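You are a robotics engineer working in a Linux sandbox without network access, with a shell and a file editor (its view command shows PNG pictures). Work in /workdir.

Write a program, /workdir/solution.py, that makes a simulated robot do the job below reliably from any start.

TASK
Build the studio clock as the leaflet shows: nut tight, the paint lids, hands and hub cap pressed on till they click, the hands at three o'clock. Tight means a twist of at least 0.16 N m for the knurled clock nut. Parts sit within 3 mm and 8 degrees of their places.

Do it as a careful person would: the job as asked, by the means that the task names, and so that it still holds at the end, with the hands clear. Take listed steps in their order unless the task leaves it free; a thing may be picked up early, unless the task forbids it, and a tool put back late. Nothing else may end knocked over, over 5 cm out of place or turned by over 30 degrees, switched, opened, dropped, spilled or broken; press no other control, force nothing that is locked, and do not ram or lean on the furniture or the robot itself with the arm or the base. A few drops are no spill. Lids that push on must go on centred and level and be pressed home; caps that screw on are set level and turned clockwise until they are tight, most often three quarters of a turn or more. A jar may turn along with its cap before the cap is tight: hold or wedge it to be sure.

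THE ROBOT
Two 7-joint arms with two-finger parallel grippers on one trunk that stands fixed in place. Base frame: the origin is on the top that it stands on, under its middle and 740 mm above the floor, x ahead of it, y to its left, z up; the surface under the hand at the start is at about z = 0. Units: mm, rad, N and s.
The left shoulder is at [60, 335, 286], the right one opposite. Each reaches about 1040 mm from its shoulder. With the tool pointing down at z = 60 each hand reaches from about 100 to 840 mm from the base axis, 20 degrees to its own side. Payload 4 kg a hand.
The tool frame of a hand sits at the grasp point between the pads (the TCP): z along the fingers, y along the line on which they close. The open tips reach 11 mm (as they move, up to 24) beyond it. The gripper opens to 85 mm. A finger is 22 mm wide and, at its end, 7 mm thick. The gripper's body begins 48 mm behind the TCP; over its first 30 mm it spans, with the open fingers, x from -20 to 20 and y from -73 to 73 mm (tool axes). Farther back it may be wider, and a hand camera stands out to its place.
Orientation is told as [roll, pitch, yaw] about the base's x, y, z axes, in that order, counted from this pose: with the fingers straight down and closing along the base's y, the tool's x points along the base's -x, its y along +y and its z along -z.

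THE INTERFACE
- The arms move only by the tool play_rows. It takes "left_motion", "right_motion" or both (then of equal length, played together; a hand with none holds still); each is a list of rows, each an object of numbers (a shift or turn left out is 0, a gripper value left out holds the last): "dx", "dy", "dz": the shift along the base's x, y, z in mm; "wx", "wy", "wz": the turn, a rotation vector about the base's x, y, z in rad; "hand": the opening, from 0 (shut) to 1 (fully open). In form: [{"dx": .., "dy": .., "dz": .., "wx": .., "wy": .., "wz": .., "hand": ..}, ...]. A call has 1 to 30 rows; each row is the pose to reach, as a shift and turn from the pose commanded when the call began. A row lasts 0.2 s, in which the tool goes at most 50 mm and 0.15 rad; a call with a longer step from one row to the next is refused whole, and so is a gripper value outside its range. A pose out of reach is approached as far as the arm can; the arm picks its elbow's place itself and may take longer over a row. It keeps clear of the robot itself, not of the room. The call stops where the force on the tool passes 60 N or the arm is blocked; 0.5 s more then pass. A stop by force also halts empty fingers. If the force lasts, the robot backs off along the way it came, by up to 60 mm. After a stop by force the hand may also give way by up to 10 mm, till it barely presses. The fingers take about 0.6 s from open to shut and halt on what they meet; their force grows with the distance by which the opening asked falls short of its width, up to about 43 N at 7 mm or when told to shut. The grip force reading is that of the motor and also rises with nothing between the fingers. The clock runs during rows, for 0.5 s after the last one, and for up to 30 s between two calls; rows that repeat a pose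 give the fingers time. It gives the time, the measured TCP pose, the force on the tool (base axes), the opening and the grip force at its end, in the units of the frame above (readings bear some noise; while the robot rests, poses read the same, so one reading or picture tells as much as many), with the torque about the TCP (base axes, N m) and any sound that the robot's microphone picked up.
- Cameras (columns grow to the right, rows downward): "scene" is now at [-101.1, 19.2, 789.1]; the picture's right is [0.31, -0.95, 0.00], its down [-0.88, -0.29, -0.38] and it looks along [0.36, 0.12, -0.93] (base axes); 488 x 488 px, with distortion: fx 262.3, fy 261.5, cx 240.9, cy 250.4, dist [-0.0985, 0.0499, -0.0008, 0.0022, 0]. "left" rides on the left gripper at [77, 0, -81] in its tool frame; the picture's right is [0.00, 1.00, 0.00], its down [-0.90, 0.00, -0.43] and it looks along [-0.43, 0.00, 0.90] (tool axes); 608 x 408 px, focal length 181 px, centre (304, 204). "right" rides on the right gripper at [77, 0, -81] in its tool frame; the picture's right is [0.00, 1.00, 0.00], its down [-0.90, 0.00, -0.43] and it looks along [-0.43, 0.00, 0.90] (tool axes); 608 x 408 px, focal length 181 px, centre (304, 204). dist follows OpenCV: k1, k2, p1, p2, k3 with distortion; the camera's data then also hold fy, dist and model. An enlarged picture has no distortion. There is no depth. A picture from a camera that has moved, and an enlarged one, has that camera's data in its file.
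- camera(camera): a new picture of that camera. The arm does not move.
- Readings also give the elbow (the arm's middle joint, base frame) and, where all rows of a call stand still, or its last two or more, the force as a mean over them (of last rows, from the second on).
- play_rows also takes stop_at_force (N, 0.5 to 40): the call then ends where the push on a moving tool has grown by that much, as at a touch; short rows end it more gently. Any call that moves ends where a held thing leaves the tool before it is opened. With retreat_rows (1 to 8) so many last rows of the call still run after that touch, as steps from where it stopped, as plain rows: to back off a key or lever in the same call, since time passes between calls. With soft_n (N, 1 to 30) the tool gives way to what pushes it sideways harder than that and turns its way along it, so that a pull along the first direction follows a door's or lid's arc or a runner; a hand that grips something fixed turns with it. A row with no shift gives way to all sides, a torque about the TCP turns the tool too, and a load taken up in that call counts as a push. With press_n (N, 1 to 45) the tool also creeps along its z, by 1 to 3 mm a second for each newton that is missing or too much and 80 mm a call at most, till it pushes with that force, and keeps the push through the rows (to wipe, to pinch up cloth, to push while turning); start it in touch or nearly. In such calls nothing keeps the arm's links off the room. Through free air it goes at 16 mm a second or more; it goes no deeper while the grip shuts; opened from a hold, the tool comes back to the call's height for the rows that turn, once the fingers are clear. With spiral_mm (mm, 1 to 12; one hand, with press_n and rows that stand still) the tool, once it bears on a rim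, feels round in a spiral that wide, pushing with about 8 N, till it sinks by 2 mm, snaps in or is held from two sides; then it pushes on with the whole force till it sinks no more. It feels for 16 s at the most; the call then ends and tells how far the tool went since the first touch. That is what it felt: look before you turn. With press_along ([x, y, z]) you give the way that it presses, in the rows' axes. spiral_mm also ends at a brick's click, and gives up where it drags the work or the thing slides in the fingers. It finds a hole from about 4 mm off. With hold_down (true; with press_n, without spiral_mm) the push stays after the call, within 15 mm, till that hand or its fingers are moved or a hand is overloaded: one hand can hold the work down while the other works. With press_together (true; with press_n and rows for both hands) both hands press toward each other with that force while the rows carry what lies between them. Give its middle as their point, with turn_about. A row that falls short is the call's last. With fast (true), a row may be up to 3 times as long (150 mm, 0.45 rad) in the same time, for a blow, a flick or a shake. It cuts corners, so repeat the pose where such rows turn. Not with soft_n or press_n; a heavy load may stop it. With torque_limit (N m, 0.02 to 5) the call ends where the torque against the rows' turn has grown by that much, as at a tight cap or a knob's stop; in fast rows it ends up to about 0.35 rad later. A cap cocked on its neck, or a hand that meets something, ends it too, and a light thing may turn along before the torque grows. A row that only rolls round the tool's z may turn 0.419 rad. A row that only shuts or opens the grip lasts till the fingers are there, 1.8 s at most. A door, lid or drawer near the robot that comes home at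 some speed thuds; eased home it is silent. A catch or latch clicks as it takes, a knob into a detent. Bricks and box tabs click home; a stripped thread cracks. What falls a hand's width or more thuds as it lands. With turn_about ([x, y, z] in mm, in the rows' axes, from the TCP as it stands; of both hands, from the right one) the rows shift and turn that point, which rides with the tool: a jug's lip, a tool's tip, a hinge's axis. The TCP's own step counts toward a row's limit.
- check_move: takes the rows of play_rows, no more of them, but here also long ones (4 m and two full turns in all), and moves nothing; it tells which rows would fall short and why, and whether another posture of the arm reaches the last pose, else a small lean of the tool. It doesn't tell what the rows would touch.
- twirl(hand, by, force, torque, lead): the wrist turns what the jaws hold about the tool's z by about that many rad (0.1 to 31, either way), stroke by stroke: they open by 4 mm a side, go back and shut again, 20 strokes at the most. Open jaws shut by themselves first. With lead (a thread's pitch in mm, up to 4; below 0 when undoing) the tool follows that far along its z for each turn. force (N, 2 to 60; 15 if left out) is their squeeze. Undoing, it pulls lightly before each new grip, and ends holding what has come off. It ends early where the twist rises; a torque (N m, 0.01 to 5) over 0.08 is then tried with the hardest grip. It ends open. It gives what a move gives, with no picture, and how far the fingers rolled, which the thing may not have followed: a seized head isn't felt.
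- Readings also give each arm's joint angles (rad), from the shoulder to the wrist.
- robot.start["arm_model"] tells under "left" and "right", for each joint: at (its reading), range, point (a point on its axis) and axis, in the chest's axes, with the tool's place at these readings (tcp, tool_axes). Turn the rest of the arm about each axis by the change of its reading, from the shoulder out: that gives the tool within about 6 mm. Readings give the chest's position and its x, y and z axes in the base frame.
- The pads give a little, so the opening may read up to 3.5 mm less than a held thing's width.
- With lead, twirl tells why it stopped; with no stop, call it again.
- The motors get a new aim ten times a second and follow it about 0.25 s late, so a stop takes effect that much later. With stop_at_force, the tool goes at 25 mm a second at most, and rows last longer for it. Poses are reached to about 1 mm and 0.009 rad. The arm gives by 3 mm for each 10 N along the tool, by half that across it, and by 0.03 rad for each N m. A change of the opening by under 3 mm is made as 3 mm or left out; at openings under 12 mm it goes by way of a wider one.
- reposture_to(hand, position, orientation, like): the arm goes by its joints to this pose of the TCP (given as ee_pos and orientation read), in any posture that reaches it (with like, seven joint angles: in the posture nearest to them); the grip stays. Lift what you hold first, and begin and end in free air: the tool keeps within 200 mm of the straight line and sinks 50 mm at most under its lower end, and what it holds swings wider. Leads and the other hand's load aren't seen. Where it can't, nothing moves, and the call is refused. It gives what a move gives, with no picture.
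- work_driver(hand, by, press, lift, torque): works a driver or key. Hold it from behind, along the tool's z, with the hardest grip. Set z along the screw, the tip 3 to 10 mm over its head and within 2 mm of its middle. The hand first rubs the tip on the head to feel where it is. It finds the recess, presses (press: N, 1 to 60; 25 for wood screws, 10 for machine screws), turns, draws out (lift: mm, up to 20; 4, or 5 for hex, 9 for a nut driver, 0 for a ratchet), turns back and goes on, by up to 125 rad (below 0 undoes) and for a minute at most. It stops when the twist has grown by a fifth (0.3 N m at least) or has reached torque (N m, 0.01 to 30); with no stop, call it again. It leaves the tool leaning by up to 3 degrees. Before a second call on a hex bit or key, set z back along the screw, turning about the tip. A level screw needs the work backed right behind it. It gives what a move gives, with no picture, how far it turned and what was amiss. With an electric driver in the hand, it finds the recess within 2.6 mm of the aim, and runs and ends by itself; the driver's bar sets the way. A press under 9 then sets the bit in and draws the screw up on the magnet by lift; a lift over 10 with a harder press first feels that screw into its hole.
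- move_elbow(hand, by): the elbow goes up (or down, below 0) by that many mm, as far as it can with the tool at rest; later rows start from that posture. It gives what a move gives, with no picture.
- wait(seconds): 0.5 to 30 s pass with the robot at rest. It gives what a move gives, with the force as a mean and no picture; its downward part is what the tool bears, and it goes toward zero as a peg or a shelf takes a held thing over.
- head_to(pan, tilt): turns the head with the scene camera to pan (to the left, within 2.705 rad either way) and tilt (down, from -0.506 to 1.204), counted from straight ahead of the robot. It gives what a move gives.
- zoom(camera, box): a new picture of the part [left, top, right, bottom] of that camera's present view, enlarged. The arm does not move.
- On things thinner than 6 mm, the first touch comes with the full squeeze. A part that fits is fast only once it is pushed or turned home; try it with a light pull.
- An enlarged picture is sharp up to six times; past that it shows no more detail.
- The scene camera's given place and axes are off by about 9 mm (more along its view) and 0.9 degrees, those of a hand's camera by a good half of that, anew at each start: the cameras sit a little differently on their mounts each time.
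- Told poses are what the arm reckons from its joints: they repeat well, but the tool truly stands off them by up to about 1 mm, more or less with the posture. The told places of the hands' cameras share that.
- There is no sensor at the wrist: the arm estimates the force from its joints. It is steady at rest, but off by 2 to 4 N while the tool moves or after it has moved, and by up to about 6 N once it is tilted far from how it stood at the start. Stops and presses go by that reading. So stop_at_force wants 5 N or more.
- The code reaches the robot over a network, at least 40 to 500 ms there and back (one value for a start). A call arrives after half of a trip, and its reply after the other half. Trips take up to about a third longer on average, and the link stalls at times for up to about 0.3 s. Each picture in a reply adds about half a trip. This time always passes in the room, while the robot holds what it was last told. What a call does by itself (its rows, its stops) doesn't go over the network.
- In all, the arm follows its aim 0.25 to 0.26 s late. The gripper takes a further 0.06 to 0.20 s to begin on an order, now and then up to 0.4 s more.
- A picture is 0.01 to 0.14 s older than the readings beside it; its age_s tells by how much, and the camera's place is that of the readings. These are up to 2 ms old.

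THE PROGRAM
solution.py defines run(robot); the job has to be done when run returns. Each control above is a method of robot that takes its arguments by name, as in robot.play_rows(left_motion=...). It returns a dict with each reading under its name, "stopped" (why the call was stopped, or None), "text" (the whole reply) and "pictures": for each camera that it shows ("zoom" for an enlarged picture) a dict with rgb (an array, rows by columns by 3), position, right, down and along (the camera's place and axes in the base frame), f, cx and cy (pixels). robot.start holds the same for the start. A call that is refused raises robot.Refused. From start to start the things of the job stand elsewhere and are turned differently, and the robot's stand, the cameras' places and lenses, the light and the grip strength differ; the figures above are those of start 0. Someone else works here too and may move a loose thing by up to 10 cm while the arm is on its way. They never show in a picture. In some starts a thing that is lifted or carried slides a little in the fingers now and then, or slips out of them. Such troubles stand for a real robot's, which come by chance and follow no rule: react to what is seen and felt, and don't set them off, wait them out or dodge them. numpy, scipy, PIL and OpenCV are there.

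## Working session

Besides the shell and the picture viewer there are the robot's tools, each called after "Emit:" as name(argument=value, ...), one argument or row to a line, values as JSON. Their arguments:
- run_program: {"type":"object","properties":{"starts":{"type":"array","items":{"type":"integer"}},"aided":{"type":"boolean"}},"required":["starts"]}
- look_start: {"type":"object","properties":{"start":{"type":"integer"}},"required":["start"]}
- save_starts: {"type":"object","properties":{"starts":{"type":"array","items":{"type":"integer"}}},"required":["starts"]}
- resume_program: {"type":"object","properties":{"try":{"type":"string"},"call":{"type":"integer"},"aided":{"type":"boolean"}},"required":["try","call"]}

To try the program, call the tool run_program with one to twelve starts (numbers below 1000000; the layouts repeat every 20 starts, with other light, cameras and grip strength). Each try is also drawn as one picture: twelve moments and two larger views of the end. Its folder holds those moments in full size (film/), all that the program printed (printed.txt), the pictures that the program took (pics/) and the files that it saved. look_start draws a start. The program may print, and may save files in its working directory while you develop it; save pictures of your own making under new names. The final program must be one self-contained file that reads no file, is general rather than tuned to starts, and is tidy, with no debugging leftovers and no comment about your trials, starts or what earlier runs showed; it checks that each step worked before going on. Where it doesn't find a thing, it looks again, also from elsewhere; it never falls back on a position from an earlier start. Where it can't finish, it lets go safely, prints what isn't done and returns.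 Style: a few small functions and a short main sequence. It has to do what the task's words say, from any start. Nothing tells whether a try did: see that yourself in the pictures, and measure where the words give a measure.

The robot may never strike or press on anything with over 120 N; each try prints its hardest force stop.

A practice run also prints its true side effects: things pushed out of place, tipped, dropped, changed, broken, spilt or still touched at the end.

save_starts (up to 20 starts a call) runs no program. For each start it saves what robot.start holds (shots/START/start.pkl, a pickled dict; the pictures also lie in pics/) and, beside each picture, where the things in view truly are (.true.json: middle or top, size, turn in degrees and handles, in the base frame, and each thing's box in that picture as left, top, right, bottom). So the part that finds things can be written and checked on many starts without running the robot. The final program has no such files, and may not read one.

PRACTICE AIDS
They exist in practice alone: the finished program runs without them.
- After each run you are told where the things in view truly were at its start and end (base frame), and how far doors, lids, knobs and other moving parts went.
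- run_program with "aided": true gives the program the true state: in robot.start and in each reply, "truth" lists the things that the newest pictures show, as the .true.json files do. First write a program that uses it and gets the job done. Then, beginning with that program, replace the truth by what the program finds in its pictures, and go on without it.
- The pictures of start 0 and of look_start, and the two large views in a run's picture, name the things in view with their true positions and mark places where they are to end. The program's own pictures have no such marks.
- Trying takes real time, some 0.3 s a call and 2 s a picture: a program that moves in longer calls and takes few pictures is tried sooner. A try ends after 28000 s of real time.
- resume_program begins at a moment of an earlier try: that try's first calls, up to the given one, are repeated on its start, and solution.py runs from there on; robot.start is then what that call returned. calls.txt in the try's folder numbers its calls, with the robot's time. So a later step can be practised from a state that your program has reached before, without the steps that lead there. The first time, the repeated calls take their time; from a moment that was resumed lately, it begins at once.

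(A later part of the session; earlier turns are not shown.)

Emit:
run_program(
  starts=[172,179,180,181,182,183,184,186,187,188,190,191],
)

```text
start 172: the program ran to its end; ended at 1402 s after 786 calls; force stops 0; side effects: none; picture: runs/091_start172/film.png
truly, at the start (base frame, mm): clock back middle [202.0, 125.0, 15.0], turned 81.0 degrees; clock movement middle [438.0, 49.0, 31.0], turned 22.0 degrees; rubber gasket middle [240.0, -60.0, 17.0], turned -90.0 degrees; wooden palette middle [286.0, 411.0, 34.0], turned 8.0 degrees; brass washer middle [290.0, -60.0, 17.0], turned -90.0 degrees; knurled clock nut middle [348.0, -67.0, 13.0], turned -75.0 degrees; yellow paint lid middle [187.0, -37.0, 11.0], turned -120.0 degrees; orange paint lid middle [207.0, -299.0, 11.0], turned -74.0 degrees; red paint lid middle [299.0, -324.0, 11.0], turned 47.0 degrees; pink paint lid middle [372.0, -155.0, 11.0], turned -98.0 degrees; purple paint lid middle [225.0, -197.0, 11.0], turned -166.0 degrees; blue paint lid middle [322.0, -242.0, 11.0], turned -110.0 degrees; teal paint lid middle [306.0, -149.0, 11.0], turned -82.0 degrees; green paint lid middle [535.0, -120.0, 11.0], turned -20.0 degrees; brown paint lid middle [69.0, -143.0, 11.0], turned -75.0 degrees; black paint lid middle [457.0, -185.0, 11.0], turned -100.0 degrees
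truly, at the end (base frame, mm): clock back middle [204.0, 128.0, 15.0], turned -119.0 degrees; wooden palette middle [221.0, 159.0, 26.0], turned -119.0 degrees; brass washer middle [204.0, 128.0, 31.0], turned 0.0 degrees; knurled clock nut middle [204.0, 128.0, 36.0], turned 120.0 degrees; yellow paint lid middle [274.0, 89.0, 36.0], turned -90.0 degrees; orange paint lid middle [245.0, 59.0, 36.0], turned -118.0 degrees; red paint lid middle [205.0, 48.0, 36.0], turned 93.0 degrees; pink paint lid middle [165.0, 58.0, 36.0], turned -112.0 degrees; purple paint lid middle [135.0, 86.0, 36.0], turned 150.0 degrees; blue paint lid middle [124.0, 126.0, 36.0], turned -94.0 degrees; teal paint lid middle [134.0, 166.0, 36.0], turned -83.0 degrees; green paint lid middle [163.0, 196.0, 36.0], turned -19.0 degrees; brown paint lid middle [202.0, 208.0, 36.0], turned -180.0 degrees; black paint lid middle [243.0, 198.0, 36.0], turned -99.0 degrees; grey paint lid middle [272.0, 169.0, 36.0], turned -168.0 degrees; white paint lid middle [284.0, 129.0, 36.0], turned -81.0 degrees

start 179: the program ran to its end; ended at 1583 s after 794 calls; force stops 0; side effects: none; picture: runs/091_start179/film.png
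truly, at the start (base frame, mm): clock back middle [267.0, 210.0, 15.0], turned 40.0 degrees; clock movement middle [431.0, -142.0, 31.0], turned -102.0 degrees; rubber gasket middle [153.0, -14.0, 17.0], turned -87.0 degrees; wooden palette middle [217.0, 524.0, 34.0], turned 5.0 degrees; knurled clock nut middle [250.0, -9.0, 13.0], turned -87.0 degrees; yellow paint lid middle [160.0, -101.0, 11.0], turned 69.0 degrees; orange paint lid middle [180.0, -261.0, 11.0], turned -130.0 degrees; red paint lid middle [303.0, -230.0, 11.0], turned 45.0 degrees; pink paint lid middle [304.0, -92.0, 11.0], turned -87.0 degrees; purple paint lid middle [330.0, -284.0, 11.0], turned 64.0 degrees; blue paint lid middle [173.0, -156.0, 11.0], turned -64.0 degrees; teal paint lid middle [260.0, -121.0, 11.0], turned -76.0 degrees; green paint lid middle [363.0, -97.0, 11.0], turned -93.0 degrees; brown paint lid middle [-29.0, -110.0, 11.0], turned 41.0 degrees; black paint lid middle [340.0, -163.0, 11.0], turned -97.0 degrees; grey paint lid middle [256.0, -336.0, 11.0], turned 151.0 degrees
truly, at the end (base frame, mm): clock movement middle [274.0, 208.0, 35.0], turned -98.0 degrees; wooden palette middle [274.0, 245.0, 26.0], turned -98.0 degrees; brass washer middle [268.0, 209.0, 31.0], turned -144.0 degrees; knurled clock nut middle [268.0, 209.0, 36.0], turned 173.0 degrees; yellow paint lid middle [348.0, 198.0, 36.0], turned 151.0 degrees; orange paint lid middle [332.0, 160.0, 36.0], turned 147.0 degrees; red paint lid middle [299.0, 135.0, 36.0], turned 97.0 degrees; pink paint lid middle [257.0, 130.0, 36.0], turned -64.0 degrees; purple paint lid middle [219.0, 146.0, 36.0], turned 86.0 degrees; blue paint lid middle [194.0, 179.0, 36.0], turned -26.0 degrees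; teal paint lid middle [189.0, 220.0, 36.0], turned -102.0 degrees; green paint lid middle [205.0, 259.0, 36.0], turned -56.0 degrees; brown paint lid middle [239.0, 283.0, 36.0], turned -10.0 degrees; black paint lid middle [280.0, 289.0, 36.0], turned -30.0 degrees; grey paint lid middle [318.0, 272.0, 36.0], turned -172.0 degrees; white paint lid middle [343.0, 239.0, 36.0], turned -117.0 degrees

start 180: the program ran to its end; ended at 1557 s after 781 calls; force stops 0; side effects: none; picture: runs/091_start180/film.png
truly, at the start (base frame, mm): clock back middle [269.0, 181.0, 15.0], turned 96.0 degrees; clock movement middle [465.0, -250.0, 31.0], turned -164.0 degrees; rubber gasket middle [240.0, -10.0, 17.0], turned -90.0 degrees; wooden palette middle [317.0, 469.0, 34.0], turned 17.0 degrees; brass washer middle [290.0, -10.0, 17.0], turned -90.0 degrees; knurled clock nut middle [331.0, 14.0, 13.0], turned 11.0 degrees; yellow paint lid middle [146.0, 33.0, 11.0], turned -41.0 degrees; orange paint lid middle [179.0, -164.0, 11.0], turned 160.0 degrees; red paint lid middle [356.0, -208.0, 11.0], turned 40.0 degrees; pink paint lid middle [365.0, -90.0, 11.0], turned -104.0 degrees; purple paint lid middle [205.0, -248.0, 11.0], turned -165.0 degrees; blue paint lid middle [347.0, -157.0, 11.0], turned -76.0 degrees; teal paint lid middle [191.0, 27.0, 11.0], turned -101.0 degrees; green paint lid middle [416.0, -96.0, 11.0], turned -118.0 degrees; brown paint lid middle [217.0, -116.0, 11.0], turned -62.0 degrees; black paint lid middle [417.0, -161.0, 11.0], turned -83.0 degrees
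truly, at the end (base frame, mm): clock back middle [269.0, 181.0, 15.0], turned 10.0 degrees; wooden palette middle [233.0, 173.0, 26.0], turned 11.0 degrees; brass washer middle [269.0, 181.0, 31.0], turned -154.0 degrees; knurled clock nut middle [269.0, 181.0, 36.0], turned -60.0 degrees; yellow paint lid middle [253.0, 259.0, 36.0], turned 60.0 degrees; orange paint lid middle [294.0, 256.0, 36.0], turned 63.0 degrees; red paint lid middle [329.0, 233.0, 36.0], turned 66.0 degrees; pink paint lid middle [347.0, 196.0, 36.0], turned -63.0 degrees; purple paint lid middle [345.0, 155.0, 36.0], turned 161.0 degrees; blue paint lid middle [322.0, 120.0, 36.0], turned -50.0 degrees; teal paint lid middle [284.0, 102.0, 36.0], turned 180.0 degrees; green paint lid middle [243.0, 105.0, 36.0], turned -153.0 degrees; brown paint lid middle [209.0, 128.0, 36.0], turned -98.0 degrees; black paint lid middle [190.0, 165.0, 36.0], turned -72.0 degrees; grey paint lid middle [193.0, 206.0, 36.0], turned -150.0 degrees; white paint lid middle [216.0, 241.0, 36.0], turned -159.0 degrees

start 181: the program ran to its end; ended at 1345 s after 780 calls; force stops 0; side effects: none; picture: runs/091_start181/film.png
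truly, at the start (base frame, mm): clock back middle [228.0, 162.0, 15.0], turned -10.0 degrees; clock movement middle [531.0, -337.0, 31.0], turned 68.0 degrees; rubber gasket middle [228.0, -40.0, 17.0], turned -93.0 degrees; wooden palette middle [316.0, 457.0, 34.0], turned 12.0 degrees; brass washer middle [278.0, -42.0, 17.0], turned -93.0 degrees; knurled clock nut middle [327.0, -18.0, 13.0], turned -137.0 degrees; yellow paint lid middle [133.0, -38.0, 11.0], turned -134.0 degrees; orange paint lid middle [125.0, -282.0, 11.0], turned -86.0 degrees; red paint lid middle [328.0, -272.0, 11.0], turned -77.0 degrees; pink paint lid middle [364.0, -131.0, 11.0], turned -86.0 degrees; purple paint lid middle [275.0, -359.0, 11.0], turned -26.0 degrees; blue paint lid middle [325.0, -200.0, 11.0], turned 141.0 degrees; teal paint lid middle [248.0, -131.0, 11.0], turned -104.0 degrees; green paint lid middle [478.0, -155.0, 11.0], turned -84.0 degrees; brown paint lid middle [186.0, -275.0, 11.0], turned 160.0 degrees; black paint lid middle [371.0, -226.0, 11.0], turned -95.0 degrees
truly, at the end (base frame, mm): wooden palette middle [193.0, 162.0, 26.0], turned -4.0 degrees; brass washer middle [228.0, 160.0, 31.0], turned -169.0 degrees; knurled clock nut middle [229.0, 160.0, 36.0], turned 173.0 degrees; yellow paint lid middle [234.0, 239.0, 36.0], turned 12.0 degrees; orange paint lid middle [273.0, 226.0, 36.0], turned 180.0 degrees; red paint lid middle [301.0, 195.0, 36.0], turned -66.0 degrees; pink paint lid middle [309.0, 154.0, 36.0], turned -45.0 degrees; purple paint lid middle [295.0, 115.0, 36.0], turned -75.0 degrees; blue paint lid middle [264.0, 88.0, 36.0], turned 92.0 degrees; teal paint lid middle [224.0, 80.0, 36.0], turned -92.0 degrees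; green paint lid middle [184.0, 93.0, 36.0], turned -88.0 degrees; brown paint lid middle [157.0, 124.0, 36.0], turned 81.0 degrees; black paint lid middle [149.0, 165.0, 36.0], turned -84.0 degrees; grey paint lid middle [162.0, 204.0, 36.0], turned -116.0 degrees; white paint lid middle [194.0, 231.0, 36.0], turned 5.0 degrees; short clock hand middle [242.0, 159.0, 48.0], turned -4.0 degrees

start 182: the program ran to its end; ended at 1406 s after 809 calls; force stops 0; side effects: none; picture: runs/091_start182/film.png
truly, at the start (base frame, mm): clock back middle [290.0, 256.0, 15.0], turned 140.0 degrees; clock movement middle [569.0, -76.0, 31.0], turned -99.0 degrees; rubber gasket middle [240.0, 40.0, 17.0], turned -90.0 degrees; wooden palette middle [259.0, 558.0, 34.0], turned -12.0 degrees; brass washer middle [290.0, 40.0, 17.0], turned -90.0 degrees; knurled clock nut middle [337.0, 40.0, 13.0], turned -90.0 degrees; yellow paint lid middle [220.0, -52.0, 11.0], turned -110.0 degrees; orange paint lid middle [181.0, -171.0, 11.0], turned 54.0 degrees; red paint lid middle [229.0, -106.0, 11.0], turned -160.0 degrees; pink paint lid middle [367.0, -51.0, 11.0], turned -89.0 degrees; purple paint lid middle [259.0, -177.0, 11.0], turned 125.0 degrees; blue paint lid middle [356.0, -132.0, 11.0], turned -94.0 degrees; teal paint lid middle [269.0, -39.0, 11.0], turned 31.0 degrees; green paint lid middle [462.0, -66.0, 11.0], turned -91.0 degrees; brown paint lid middle [113.0, -41.0, 11.0], turned -38.0 degrees; black paint lid middle [400.0, -124.0, 11.0], turned -54.0 degrees
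truly, at the end (base frame, mm): wooden palette middle [264.0, 232.0, 26.0], turned 41.0 degrees; brass washer middle [292.0, 256.0, 31.0], turned -140.0 degrees; knurled clock nut middle [292.0, 256.0, 36.0], turned 178.0 degrees; yellow paint lid middle [239.0, 316.0, 36.0], turned -128.0 degrees; orange paint lid middle [276.0, 334.0, 36.0], turned 65.0 degrees; red paint lid middle [318.0, 331.0, 36.0], turned 150.0 degrees; pink paint lid middle [352.0, 308.0, 36.0], turned -19.0 degrees; purple paint lid middle [370.0, 271.0, 36.0], turned 75.0 degrees; blue paint lid middle [367.0, 230.0, 36.0], turned -69.0 degrees; teal paint lid middle [344.0, 195.0, 36.0], turned 27.0 degrees; green paint lid middle [307.0, 177.0, 36.0], turned -81.0 degrees; brown paint lid middle [265.0, 180.0, 36.0], turned 107.0 degrees; black paint lid middle [231.0, 203.0, 36.0], turned -29.0 degrees; grey paint lid middle [213.0, 241.0, 36.0], turned 84.0 degrees; white paint lid middle [216.0, 282.0, 36.0], turned -91.0 degrees; short clock hand middle [301.0, 264.0, 48.0], turned 40.0 degrees

start 183: the program ran to its end; ended at 1444 s after 819 calls; force stops 0; side effects: none; picture: runs/091_start183/film.png
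truly, at the start (base frame, mm): clock back middle [301.0, 399.0, 15.0], turned 156.0 degrees; clock movement middle [10.0, 132.0, 31.0], turned 55.0 degrees; rubber gasket middle [190.0, 190.0, 17.0], turned -90.0 degrees; wooden palette middle [197.0, 714.0, 34.0], turned 18.0 degrees; brass washer middle [240.0, 190.0, 17.0], turned -90.0 degrees; knurled clock nut middle [287.0, 190.0, 13.0], turned -90.0 degrees; yellow paint lid middle [186.0, 94.0, 11.0], turned -78.0 degrees; orange paint lid middle [78.0, 32.0, 11.0], turned -49.0 degrees; red paint lid middle [355.0, 10.0, 11.0], turned 81.0 degrees; pink paint lid middle [303.0, 108.0, 11.0], turned -90.0 degrees; purple paint lid middle [219.0, -33.0, 11.0], turned -10.0 degrees; blue paint lid middle [309.0, 57.0, 11.0], turned -53.0 degrees; teal paint lid middle [262.0, 102.0, 11.0], turned -97.0 degrees; green paint lid middle [345.0, 106.0, 11.0], turned -93.0 degrees; brown paint lid middle [153.0, 22.0, 11.0], turned -96.0 degrees; black paint lid middle [440.0, 51.0, 11.0], turned -116.0 degrees
truly, at the end (base frame, mm): clock movement middle [304.0, 400.0, 35.0], turned -68.0 degrees; wooden palette middle [285.0, 432.0, 26.0], turned -68.0 degrees; brass washer middle [299.0, 398.0, 31.0], turned -98.0 degrees; knurled clock nut middle [299.0, 398.0, 36.0], turned -149.0 degrees; yellow paint lid middle [373.0, 429.0, 36.0], turned 33.0 degrees; orange paint lid middle [378.0, 388.0, 36.0], turned -86.0 degrees; red paint lid middle [362.0, 350.0, 36.0], turned 103.0 degrees; pink paint lid middle [329.0, 325.0, 36.0], turned -97.0 degrees; purple paint lid middle [288.0, 319.0, 36.0], turned 43.0 degrees; blue paint lid middle [250.0, 335.0, 36.0], turned -46.0 degrees; teal paint lid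 middle [225.0, 368.0, 36.0], turned -44.0 degrees; green paint lid middle [220.0, 409.0, 36.0], turned -26.0 degrees; brown paint lid middle [236.0, 447.0, 36.0], turned -58.0 degrees; black paint lid middle [268.0, 473.0, 36.0], turned -109.0 degrees; grey paint lid middle [310.0, 478.0, 36.0], turned -160.0 degrees; white paint lid middle [348.0, 462.0, 36.0], turned -33.0 degrees

start 184: the program ran to its end; ended at 1431 s after 818 calls; force stops 0; side effects: none; picture: runs/091_start184/film.png
truly, at the start (base frame, mm): clock back middle [293.0, 301.0, 15.0], turned 169.0 degrees; clock movement middle [497.0, -18.0, 31.0], turned 139.0 degrees; rubber gasket middle [129.0, 105.0, 17.0], turned -92.0 degrees; wooden palette middle [306.0, 604.0, 34.0], turned -2.0 degrees; knurled clock nut middle [223.0, 127.0, 13.0], turned 125.0 degrees; yellow paint lid middle [151.0, 19.0, 11.0], turned -108.0 degrees; orange paint lid middle [154.0, -166.0, 11.0], turned 116.0 degrees; red paint lid middle [401.0, -175.0, 11.0], turned -166.0 degrees; pink paint lid middle [353.0, 19.0, 11.0], turned -74.0 degrees; purple paint lid middle [268.0, -96.0, 11.0], turned -80.0 degrees; blue paint lid middle [458.0, 58.0, 11.0], turned -94.0 degrees; teal paint lid middle [249.0, -6.0, 11.0], turned -81.0 degrees; green paint lid middle [399.0, 19.0, 11.0], turned -68.0 degrees; brown paint lid middle [296.0, 9.0, 11.0], turned -176.0 degrees; black paint lid middle [396.0, -89.0, 11.0], turned 119.0 degrees; grey paint lid middle [559.0, -150.0, 11.0], turned 174.0 degrees
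truly, at the end (base frame, mm): clock back middle [291.0, 302.0, 15.0], turned -114.0 degrees; clock movement middle [296.0, 300.0, 35.0], turned -114.0 degrees; wooden palette middle [306.0, 335.0, 26.0], turned -114.0 degrees; brass washer middle [291.0, 302.0, 31.0], turned 170.0 degrees; knurled clock nut middle [291.0, 302.0, 36.0], turned 72.0 degrees; yellow paint lid middle [364.0, 269.0, 36.0], turned -87.0 degrees; orange paint lid middle [338.0, 237.0, 36.0], turned -162.0 degrees; red paint lid middle [300.0, 222.0, 36.0], turned -130.0 degrees; pink paint lid middle [259.0, 229.0, 36.0], turned -67.0 degrees; purple paint lid middle [227.0, 255.0, 36.0], turned -76.0 degrees; blue paint lid middle [212.0, 294.0, 36.0], turned -58.0 degrees; teal paint lid middle [218.0, 335.0, 36.0], turned -119.0 degrees; green paint lid middle [244.0, 367.0, 36.0], turned -4.0 degrees; brown paint lid middle [283.0, 381.0, 36.0], turned -169.0 degrees; black paint lid middle [324.0, 375.0, 36.0], turned 140.0 degrees; grey paint lid middle [356.0, 349.0, 36.0], turned -151.0 degrees

start 186: the program ran to its end; ended at 1393 s after 782 calls; force stops 0; side effects: none; picture: runs/091_start186/film.png
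truly, at the start (base frame, mm): clock back middle [241.0, 215.0, 15.0], turned -169.0 degrees; clock movement middle [629.0, -180.0, 31.0], turned -173.0 degrees; rubber gasket middle [171.0, 6.0, 17.0], turned -94.0 degrees; wooden palette middle [245.0, 517.0, 34.0], turned 1.0 degrees; brass washer middle [221.0, 2.0, 17.0], turned -94.0 degrees; knurled clock nut middle [210.0, 46.0, 13.0], turned -35.0 degrees; yellow paint lid middle [119.0, -18.0, 11.0], turned 101.0 degrees; orange paint lid middle [202.0, -282.0, 11.0], turned 112.0 degrees; red paint lid middle [247.0, -116.0, 11.0], turned -101.0 degrees; pink paint lid middle [356.0, -96.0, 11.0], turned -97.0 degrees; purple paint lid middle [193.0, -234.0, 11.0], turned -146.0 degrees; blue paint lid middle [360.0, -182.0, 11.0], turned 165.0 degrees; teal paint lid middle [309.0, -85.0, 11.0], turned -89.0 degrees; green paint lid middle [474.0, -101.0, 11.0], turned -67.0 degrees; brown paint lid middle [125.0, -121.0, 11.0], turned -125.0 degrees; black paint lid middle [418.0, -199.0, 11.0], turned 172.0 degrees
truly, at the end (base frame, mm): clock back middle [242.0, 214.0, 15.0], turned -120.0 degrees; wooden palette middle [260.0, 245.0, 26.0], turned -120.0 degrees; brass washer middle [242.0, 213.0, 31.0], turned -2.0 degrees; knurled clock nut middle [242.0, 213.0, 36.0], turned -53.0 degrees; yellow paint lid middle [311.0, 174.0, 36.0], turned 86.0 degrees; orange paint lid middle [282.0, 144.0, 36.0], turned -173.0 degrees; red paint lid middle [242.0, 134.0, 36.0], turned -105.0 degrees; pink paint lid middle [202.0, 145.0, 36.0], turned -96.0 degrees; purple paint lid middle [173.0, 174.0, 36.0], turned -162.0 degrees; blue paint lid middle [162.0, 214.0, 36.0], turned 150.0 degrees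; teal paint lid middle [173.0, 254.0, 36.0], turned -23.0 degrees; green paint lid middle [202.0, 283.0, 36.0], turned -83.0 degrees; brown paint lid middle [242.0, 294.0, 36.0], turned 175.0 degrees; black paint lid middle [282.0, 283.0, 36.0], turned -144.0 degrees; grey paint lid middle [311.0, 254.0, 36.0], turned -58.0 degrees; white paint lid middle [322.0, 213.0, 36.0], turned -15.0 degrees

start 187: the program ran to its end; ended at 1361 s after 790 calls; force stops 0; side effects: none; picture: runs/091_start187/film.png
truly, at the start (base frame, mm): clock back middle [267.0, 279.0, 15.0], turned -109.0 degrees; clock movement middle [507.0, -45.0, 31.0], turned 142.0 degrees; rubber gasket middle [132.0, 53.0, 17.0], turned -88.0 degrees; wooden palette middle [337.0, 547.0, 34.0], turned 1.0 degrees; brass washer middle [182.0, 54.0, 17.0], turned -88.0 degrees; knurled clock nut middle [184.0, 11.0, 13.0], turned 110.0 degrees; yellow paint lid middle [167.0, -40.0, 11.0], turned -164.0 degrees; orange paint lid middle [100.0, -83.0, 11.0], turned -95.0 degrees; red paint lid middle [430.0, -146.0, 11.0], turned 70.0 degrees; pink paint lid middle [486.0, 36.0, 11.0], turned -3.0 degrees; purple paint lid middle [338.0, -201.0, 11.0], turned 21.0 degrees; blue paint lid middle [351.0, -123.0, 11.0], turned -78.0 degrees; teal paint lid middle [226.0, -62.0, 11.0], turned -56.0 degrees; green paint lid middle [346.0, -53.0, 11.0], turned -104.0 degrees; brown paint lid middle [258.0, -126.0, 11.0], turned -4.0 degrees; black paint lid middle [431.0, -57.0, 11.0], turned -126.0 degrees
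truly, at the end (base frame, mm): clock back middle [268.0, 276.0, 15.0], turned -103.0 degrees; clock movement middle [274.0, 275.0, 35.0], turned -102.0 degrees; wooden palette middle [276.0, 311.0, 26.0], turned -102.0 degrees; brass washer middle [268.0, 276.0, 31.0], turned 3.0 degrees; knurled clock nut middle [268.0, 276.0, 36.0], turned 102.0 degrees; yellow paint lid middle [346.0, 259.0, 36.0], turned -177.0 degrees; orange paint lid middle [328.0, 223.0, 36.0], turned -47.0 degrees; red paint lid middle [293.0, 200.0, 36.0], turned 27.0 degrees; pink paint lid middle [251.0, 198.0, 36.0], turned -45.0 degrees; purple paint lid middle [215.0, 217.0, 36.0], turned 54.0 degrees; blue paint lid middle [192.0, 252.0, 36.0], turned -45.0 degrees; teal paint lid middle [190.0, 293.0, 36.0], turned -39.0 degrees; green paint lid middle [209.0, 330.0, 36.0], turned -145.0 degrees; brown paint lid middle [244.0, 352.0, 36.0], turned -85.0 degrees; black paint lid middle [285.0, 354.0, 36.0], turned -123.0 degrees; grey paint lid middle [322.0, 336.0, 36.0], turned -68.0 degrees

start 188: the program ran to its end; ended at 1614 s after 810 calls; force stops 0; side effects: none; picture: runs/091_start188/film.png
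truly, at the start (base frame, mm): clock back middle [243.0, 162.0, 15.0], turned 27.0 degrees; clock movement middle [430.0, -307.0, 31.0], turned -45.0 degrees; rubber gasket middle [200.0, -55.0, 17.0], turned -90.0 degrees; wooden palette middle [319.0, 474.0, 34.0], turned -14.0 degrees; brass washer middle [250.0, -56.0, 17.0], turned -90.0 degrees; knurled clock nut middle [249.0, -95.0, 13.0], turned 59.0 degrees; yellow paint lid middle [187.0, -143.0, 11.0], turned -101.0 degrees; orange paint lid middle [70.0, -208.0, 11.0], turned -90.0 degrees; red paint lid middle [356.0, -283.0, 11.0], turned -83.0 degrees; pink paint lid middle [361.0, -154.0, 11.0], turned -101.0 degrees; purple paint lid middle [260.0, -233.0, 11.0], turned -95.0 degrees; blue paint lid middle [470.0, -184.0, 11.0], turned -65.0 degrees; teal paint lid middle [318.0, -142.0, 11.0], turned -98.0 degrees; green paint lid middle [420.0, -136.0, 11.0], turned -89.0 degrees; brown paint lid middle [204.0, -231.0, 11.0], turned 167.0 degrees; black paint lid middle [383.0, -230.0, 11.0], turned -80.0 degrees
truly, at the end (base frame, mm): clock back middle [245.0, 162.0, 15.0], turned 28.0 degrees; wooden palette middle [213.0, 145.0, 26.0], turned 28.0 degrees; brass washer middle [245.0, 162.0, 31.0], turned -170.0 degrees; knurled clock nut middle [245.0, 162.0, 36.0], turned 55.0 degrees; yellow paint lid middle [207.0, 233.0, 36.0], turned -163.0 degrees; orange paint lid middle [248.0, 242.0, 36.0], turned -100.0 degrees; red paint lid middle [287.0, 230.0, 36.0], turned -85.0 degrees; pink paint lid middle [316.0, 199.0, 36.0], turned -58.0 degrees; purple paint lid middle [325.0, 159.0, 36.0], turned -21.0 degrees; blue paint lid middle [313.0, 119.0, 36.0], turned -36.0 degrees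; teal paint lid middle [282.0, 91.0, 36.0], turned -160.0 degrees; green paint lid middle [242.0, 82.0, 36.0], turned -60.0 degrees; brown paint lid middle [202.0, 94.0, 36.0], turned -165.0 degrees; black paint lid middle [174.0, 125.0, 36.0], turned -137.0 degrees; grey paint lid middle [165.0, 165.0, 36.0], turned 16.0 degrees; white paint lid middle [177.0, 204.0, 36.0], turned 131.0 degrees

start 190: the program ran to its end; ended at 1874 s after 837 calls; force stops 0; side effects: none; picture: runs/091_start190/film.png
truly, at the start (base frame, mm): clock back middle [266.0, 307.0, 15.0], turned -82.0 degrees; clock movement middle [501.0, -125.0, 31.0], turned -172.0 degrees; rubber gasket middle [158.0, 125.0, 17.0], turned -90.0 degrees; wooden palette middle [286.0, 552.0, 34.0], turned 3.0 degrees; knurled clock nut middle [255.0, 124.0, 13.0], turned -90.0 degrees; orange paint lid middle [122.0, -165.0, 11.0], turned 11.0 degrees; red paint lid middle [322.0, -182.0, 11.0], turned 153.0 degrees; pink paint lid middle [465.0, 94.0, 11.0], turned 120.0 degrees; purple paint lid middle [181.0, -129.0, 11.0], turned -34.0 degrees; blue paint lid middle [477.0, -38.0, 11.0], turned -103.0 degrees; teal paint lid middle [240.0, 14.0, 11.0], turned -89.0 degrees; green paint lid middle [343.0, -18.0, 11.0], turned -111.0 degrees; brown paint lid middle [166.0, -42.0, 11.0], turned 54.0 degrees; black paint lid middle [391.0, 19.0, 11.0], turned -121.0 degrees; grey paint lid middle [428.0, -139.0, 11.0], turned -112.0 degrees; white paint lid middle [337.0, 37.0, 11.0], turned -108.0 degrees
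truly, at the end (base frame, mm): clock back middle [266.0, 304.0, 15.0], turned -159.0 degrees; clock movement middle [268.0, 298.0, 35.0], turned -159.0 degrees; wooden palette middle [300.0, 316.0, 26.0], turned -159.0 degrees; brass washer middle [266.0, 303.0, 31.0], turned 168.0 degrees; knurled clock nut middle [266.0, 303.0, 36.0], turned -67.0 degrees; yellow paint lid middle [295.0, 228.0, 36.0], turned 64.0 degrees; orange paint lid middle [253.0, 224.0, 36.0], turned 123.0 degrees; red paint lid middle [216.0, 241.0, 36.0], turned -85.0 degrees; pink paint lid middle [192.0, 275.0, 36.0], turned 44.0 degrees; purple paint lid middle [187.0, 316.0, 36.0], turned 151.0 degrees; blue paint lid middle [205.0, 354.0, 36.0], turned -83.0 degrees; teal paint lid middle [238.0, 378.0, 36.0], turned -82.0 degrees; green paint lid middle [279.0, 382.0, 36.0], turned -60.0 degrees; brown paint lid middle [317.0, 365.0, 36.0], turned 103.0 degrees; black paint lid middle [341.0, 331.0, 36.0], turned -100.0 degrees; grey paint lid middle [345.0, 290.0, 36.0], turned -99.0 degrees

start 191: the program ran to its end; ended at 1378 s after 788 calls; force stops 0; side effects: none; picture: runs/091_start191/film.png
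truly, at the start (base frame, mm): clock back middle [300.0, 218.0, 15.0], turned 170.0 degrees; clock movement middle [575.0, -75.0, 31.0], turned 148.0 degrees; rubber gasket middle [240.0, 40.0, 17.0], turned -90.0 degrees; wooden palette middle [252.0, 501.0, 34.0], turned 1.0 degrees; brass washer middle [290.0, 40.0, 17.0], turned -90.0 degrees; knurled clock nut middle [337.0, 8.0, 13.0], turned -114.0 degrees; yellow paint lid middle [115.0, 15.0, 11.0], turned 127.0 degrees; orange paint lid middle [267.0, -95.0, 11.0], turned -48.0 degrees; red paint lid middle [466.0, -106.0, 11.0], turned 123.0 degrees; pink paint lid middle [346.0, -52.0, 11.0], turned -86.0 degrees; purple paint lid middle [335.0, -200.0, 11.0], turned -116.0 degrees; blue paint lid middle [278.0, -153.0, 11.0], turned 89.0 degrees; teal paint lid middle [175.0, -34.0, 11.0], turned -120.0 degrees; green paint lid middle [462.0, -49.0, 11.0], turned 87.0 degrees; brown paint lid middle [192.0, -82.0, 11.0], turned -116.0 degrees; black paint lid middle [417.0, -130.0, 11.0], turned -100.0 degrees
truly, at the end (base frame, mm): clock back middle [299.0, 216.0, 15.0], turned -147.0 degrees; wooden palette middle [329.0, 235.0, 26.0], turned -148.0 degrees; brass washer middle [298.0, 216.0, 31.0], turned 31.0 degrees; knurled clock nut middle [298.0, 216.0, 36.0], turned -159.0 degrees; yellow paint lid middle [342.0, 149.0, 36.0], turned -171.0 degrees; orange paint lid middle [302.0, 136.0, 36.0], turned -16.0 degrees; red paint lid middle [262.0, 145.0, 36.0], turned 124.0 degrees; pink paint lid middle [231.0, 173.0, 36.0], turned -57.0 degrees; purple paint lid middle [219.0, 213.0, 36.0], turned -113.0 degrees; blue paint lid middle [228.0, 253.0, 36.0], turned 61.0 degrees; teal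 paint lid middle [256.0, 284.0, 36.0], turned -163.0 degrees; green paint lid middle [296.0, 296.0, 36.0], turned 104.0 degrees; brown paint lid middle [336.0, 287.0, 36.0], turned -114.0 degrees; black paint lid middle [366.0, 259.0, 36.0], turned -98.0 degrees; grey paint lid middle [379.0, 219.0, 36.0], turned -163.0 degrees; white paint lid middle [370.0, 179.0, 36.0], turned -49.0 degrees
```

```bash
cd /workdir && for d in runs/091_start*; do echo "$d: printed=[$(cat $d/printed.txt | head -c 300)] snaps=$(grep -c -i snap $d/calls.txt)"; done; ls runs/091_start172 runs/091_start172/film; ls runs/091_start172/pics | tail -8; tail -5 runs/091_start172/calls.txt; cat tmp/mont.py
```

```text
runs/091_start172: printed=[] snaps=0
runs/091_start179: printed=[] snaps=0
runs/091_start180: printed=[] snaps=0
runs/091_start181: printed=[] snaps=0
runs/091_start182: printed=[] snaps=0
runs/091_start183: printed=[] snaps=0
runs/091_start184: printed=[] snaps=0
runs/091_start186: printed=[] snaps=0
runs/091_start187: printed=[] snaps=0
runs/091_start188: printed=[] snaps=0
runs/091_start190: printed=[] snaps=0
runs/091_start191: printed=[] snaps=0
runs/091_start172:
calls.txt
film
film.png
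pics
printed.txt
solution.py

runs/091_start172/film:
00_0s.png
01_48s.png
02_89s.png
03_147s.png
04_237s.png
05_334s.png
06_466s.png
07_637s.png
08_875s.png
09_1026s.png
10_1201s.png
11_1402s.png
836_zoom.json
836_zoom.png
837_zoom.json
837_zoom.png
838_zoom.json
838_zoom.png
839_zoom.json
839_zoom.png
782 1392.4 s zoom
783 1393.0 s zoom
784 1398.1 s play_rows
785 1399.0 s play_rows
786 1402.2 s reposture_to
import sys, cv2, numpy as np
# usage: mont.py out cols scale files...
out,cols,sc=sys.argv[1],int(sys.argv[2]),float(sys.argv[3])
import os
if os.path.exists(out): os.remove(out)
ims=[]
for f in sys.argv[4:]:
    im=cv2.imread(f)
    im=cv2.resize(im,None,fx=sc,fy=sc,interpolation=cv2.INTER_CUBIC if sc>1 else cv2.INTER_AREA)
    cv2.putText(im,f.split('/')[-1][:-4],(3,14),0,0.45,(0,0,255),1)
    ims.append(im)
H=max(i.shape[0] for i in ims);W=max(i.shape[1] for i in ims)
rows=(len(ims)+cols-1)//cols
M=np.zeros((rows*H,cols*W,3),np.uint8)
for k,i in enumerate(ims):
    M[k//cols*H:k//cols*H+i.shape[0],k%cols*W:k%cols*W+i.shape[1]]=i
cv2.imwrite(out,M)
```

View /workdir/runs/091_start190/film.png

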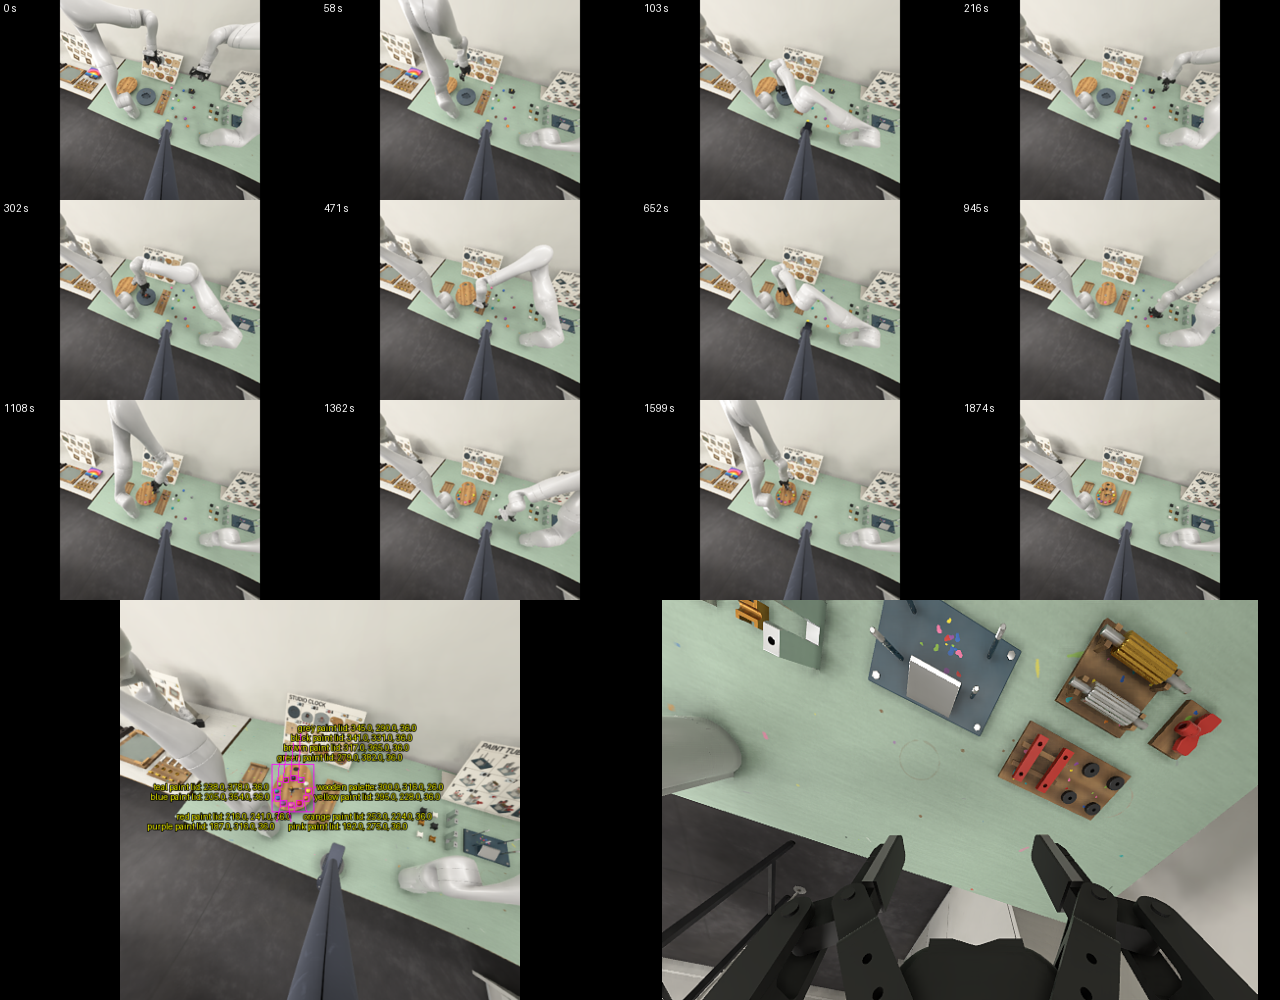

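```bash
cd /workdir && mkdir -p tmp/end && rm -f tmp/end/* && for d in runs/091_start*; do s=${d##*start}; f=$(ls $d/pics/*.png | sort -V | tail -2 | head -1); cp $f tmp/end/$s.png; done; python3 tmp/mont.py tmp/end091.png 3 0.85 tmp/end/*.png
```

```text
(no output)
```

View /workdir/tmp/end091.png

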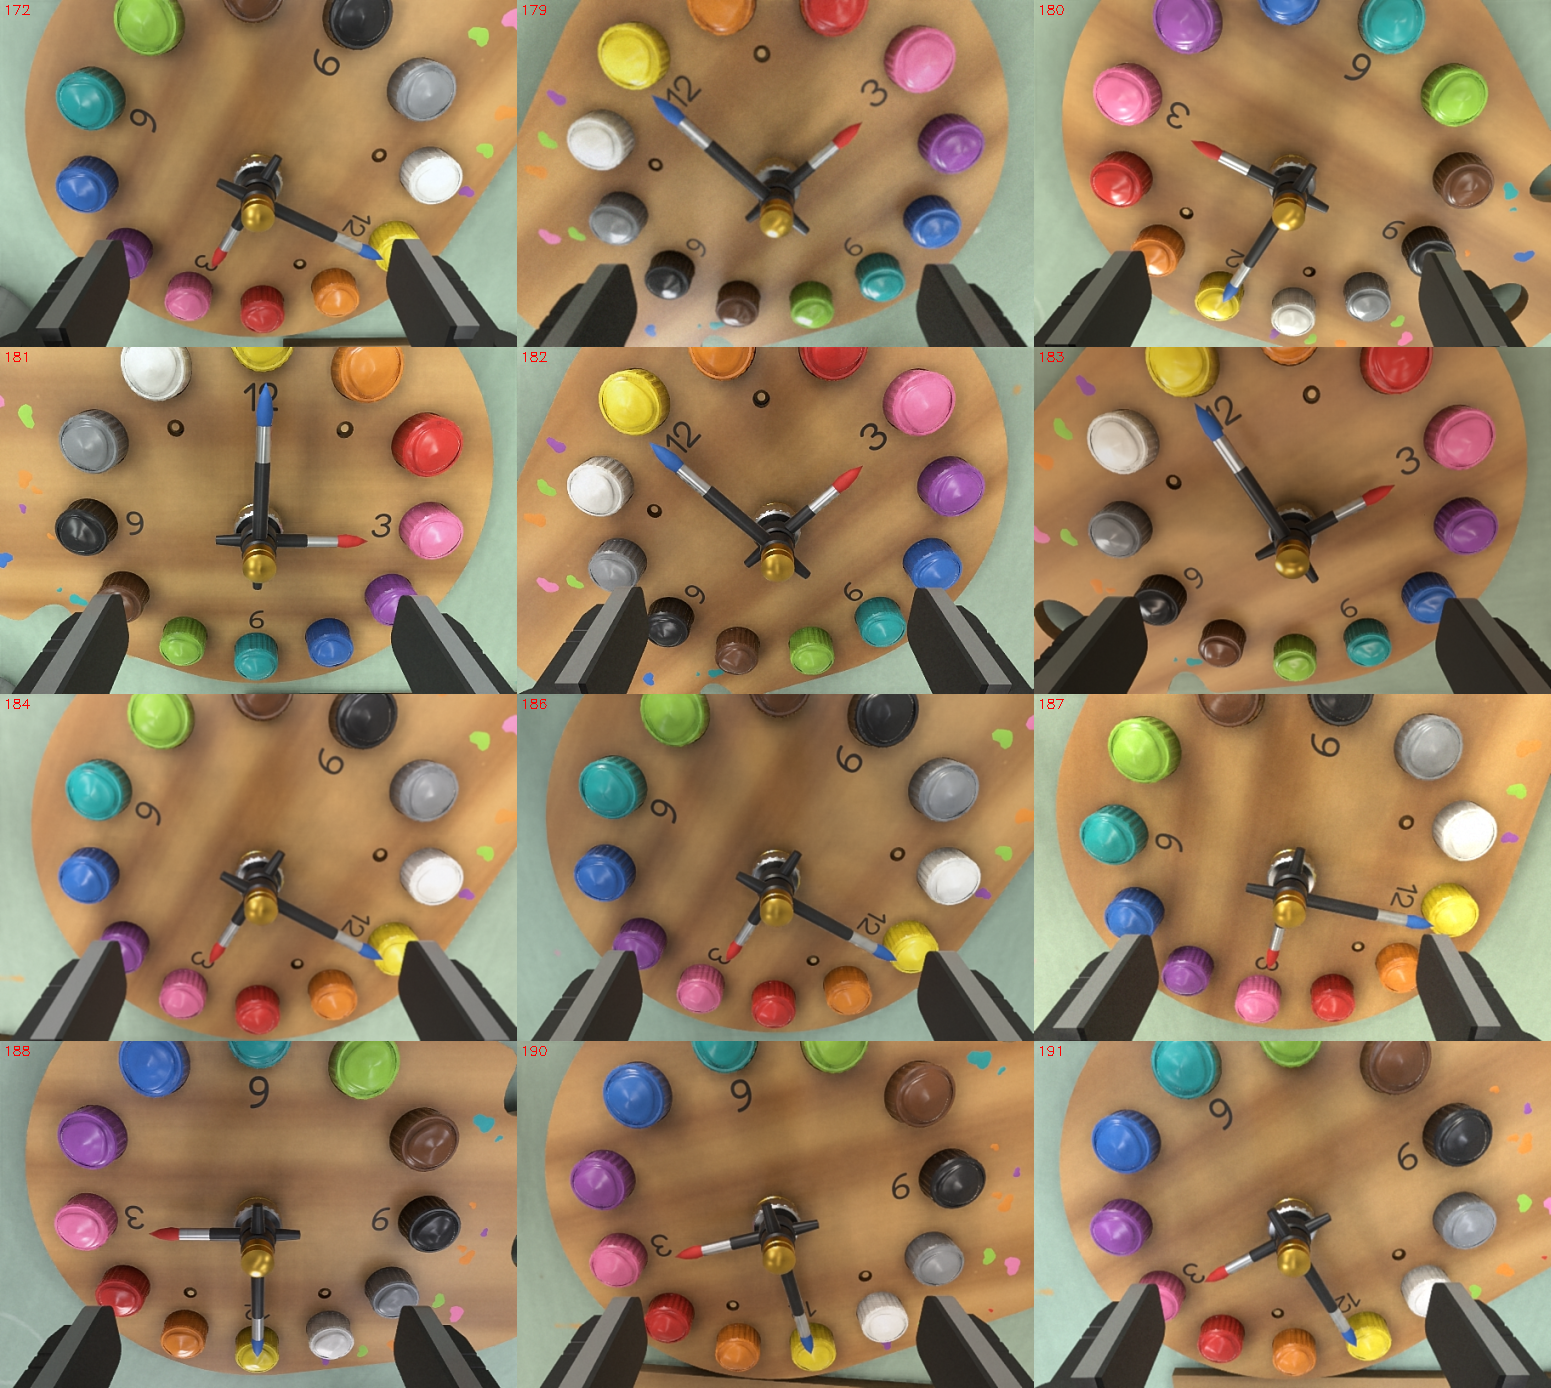

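```bash
cd /workdir && for d in runs/091_start*; do echo "$d: $(awk '{print $4}' $d/calls.txt | sort | uniq -c | awk '{printf "%s=%s ",$2,$1}')"; echo "   camera at: $(awk '$4=="camera"{printf "%s(%ds) ",$1,$2}' $d/calls.txt)"; awk 'NF>4' $d/calls.txt | cut -c1-140 | awk '{ $1="";$2="";$3=""; print}' | sed 's/[0-9.]\+/N/g' | sort | uniq -c | sort -rn | head -5; done
```

```text
runs/091_start172: camera=8 check_move=60 play_rows=488 reposture_to=22 zoom=208 
   camera at: 36(127s) 43(146s) 49(167s) 158(364s) 161(368s) 164(373s) 167(377s) 338(645s) 
runs/091_start179: camera=8 check_move=71 play_rows=479 reposture_to=26 zoom=210 
   camera at: 36(123s) 42(136s) 49(165s) 157(390s) 160(395s) 163(400s) 166(405s) 337(702s) 
runs/091_start180: camera=8 check_move=65 play_rows=475 reposture_to=25 zoom=208 
   camera at: 36(127s) 43(147s) 49(165s) 147(366s) 150(371s) 153(377s) 156(382s) 327(683s) 
runs/091_start181: camera=8 check_move=63 play_rows=480 reposture_to=23 zoom=206 
   camera at: 36(123s) 43(142s) 49(161s) 149(336s) 152(341s) 155(346s) 158(350s) 326(590s) 
runs/091_start182: camera=8 check_move=68 play_rows=500 reposture_to=20 zoom=213 
   camera at: 36(117s) 42(130s) 49(155s) 148(343s) 151(347s) 154(352s) 157(356s) 329(608s) 
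runs/091_start183: camera=8 check_move=65 play_rows=511 reposture_to=22 zoom=213 
   camera at: 36(115s) 42(125s) 49(149s) 188(428s) 191(433s) 194(437s) 197(442s) 372(698s) 
runs/091_start184: camera=8 check_move=67 play_rows=501 reposture_to=28 zoom=214 
   camera at: 36(112s) 42(123s) 49(148s) 148(322s) 151(326s) 154(331s) 157(335s) 336(620s) 
runs/091_start186: camera=9 check_move=62 play_rows=476 reposture_to=29 zoom=206 
   camera at: 36(115s) 42(127s) 49(154s) 151(340s) 153(343s) 156(347s) 159(351s) 162(355s) 338(638s) 
runs/091_start187: camera=8 check_move=62 play_rows=485 reposture_to=27 zoom=208 
   camera at: 36(112s) 42(123s) 49(149s) 149(327s) 152(331s) 155(335s) 158(339s) 336(616s) 
runs/091_start188: camera=9 check_move=71 play_rows=493 reposture_to=25 zoom=212 
   camera at: 36(129s) 43(152s) 49(170s) 148(369s) 151(374s) 154(379s) 157(384s) 327(679s) 407(840s) 
runs/091_start190: camera=9 check_move=66 play_rows=523 reposture_to=29 zoom=210 
   camera at: 36(132s) 42(147s) 49(179s) 150(401s) 152(405s) 155(410s) 158(416s) 161(421s) 332(781s) 
runs/091_start191: camera=8 check_move=65 play_rows=485 reposture_to=18 zoom=212 
   camera at: 36(117s) 42(131s) 49(155s) 146(334s) 149(339s) 152(344s) 155(348s) 346(640s) 
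```

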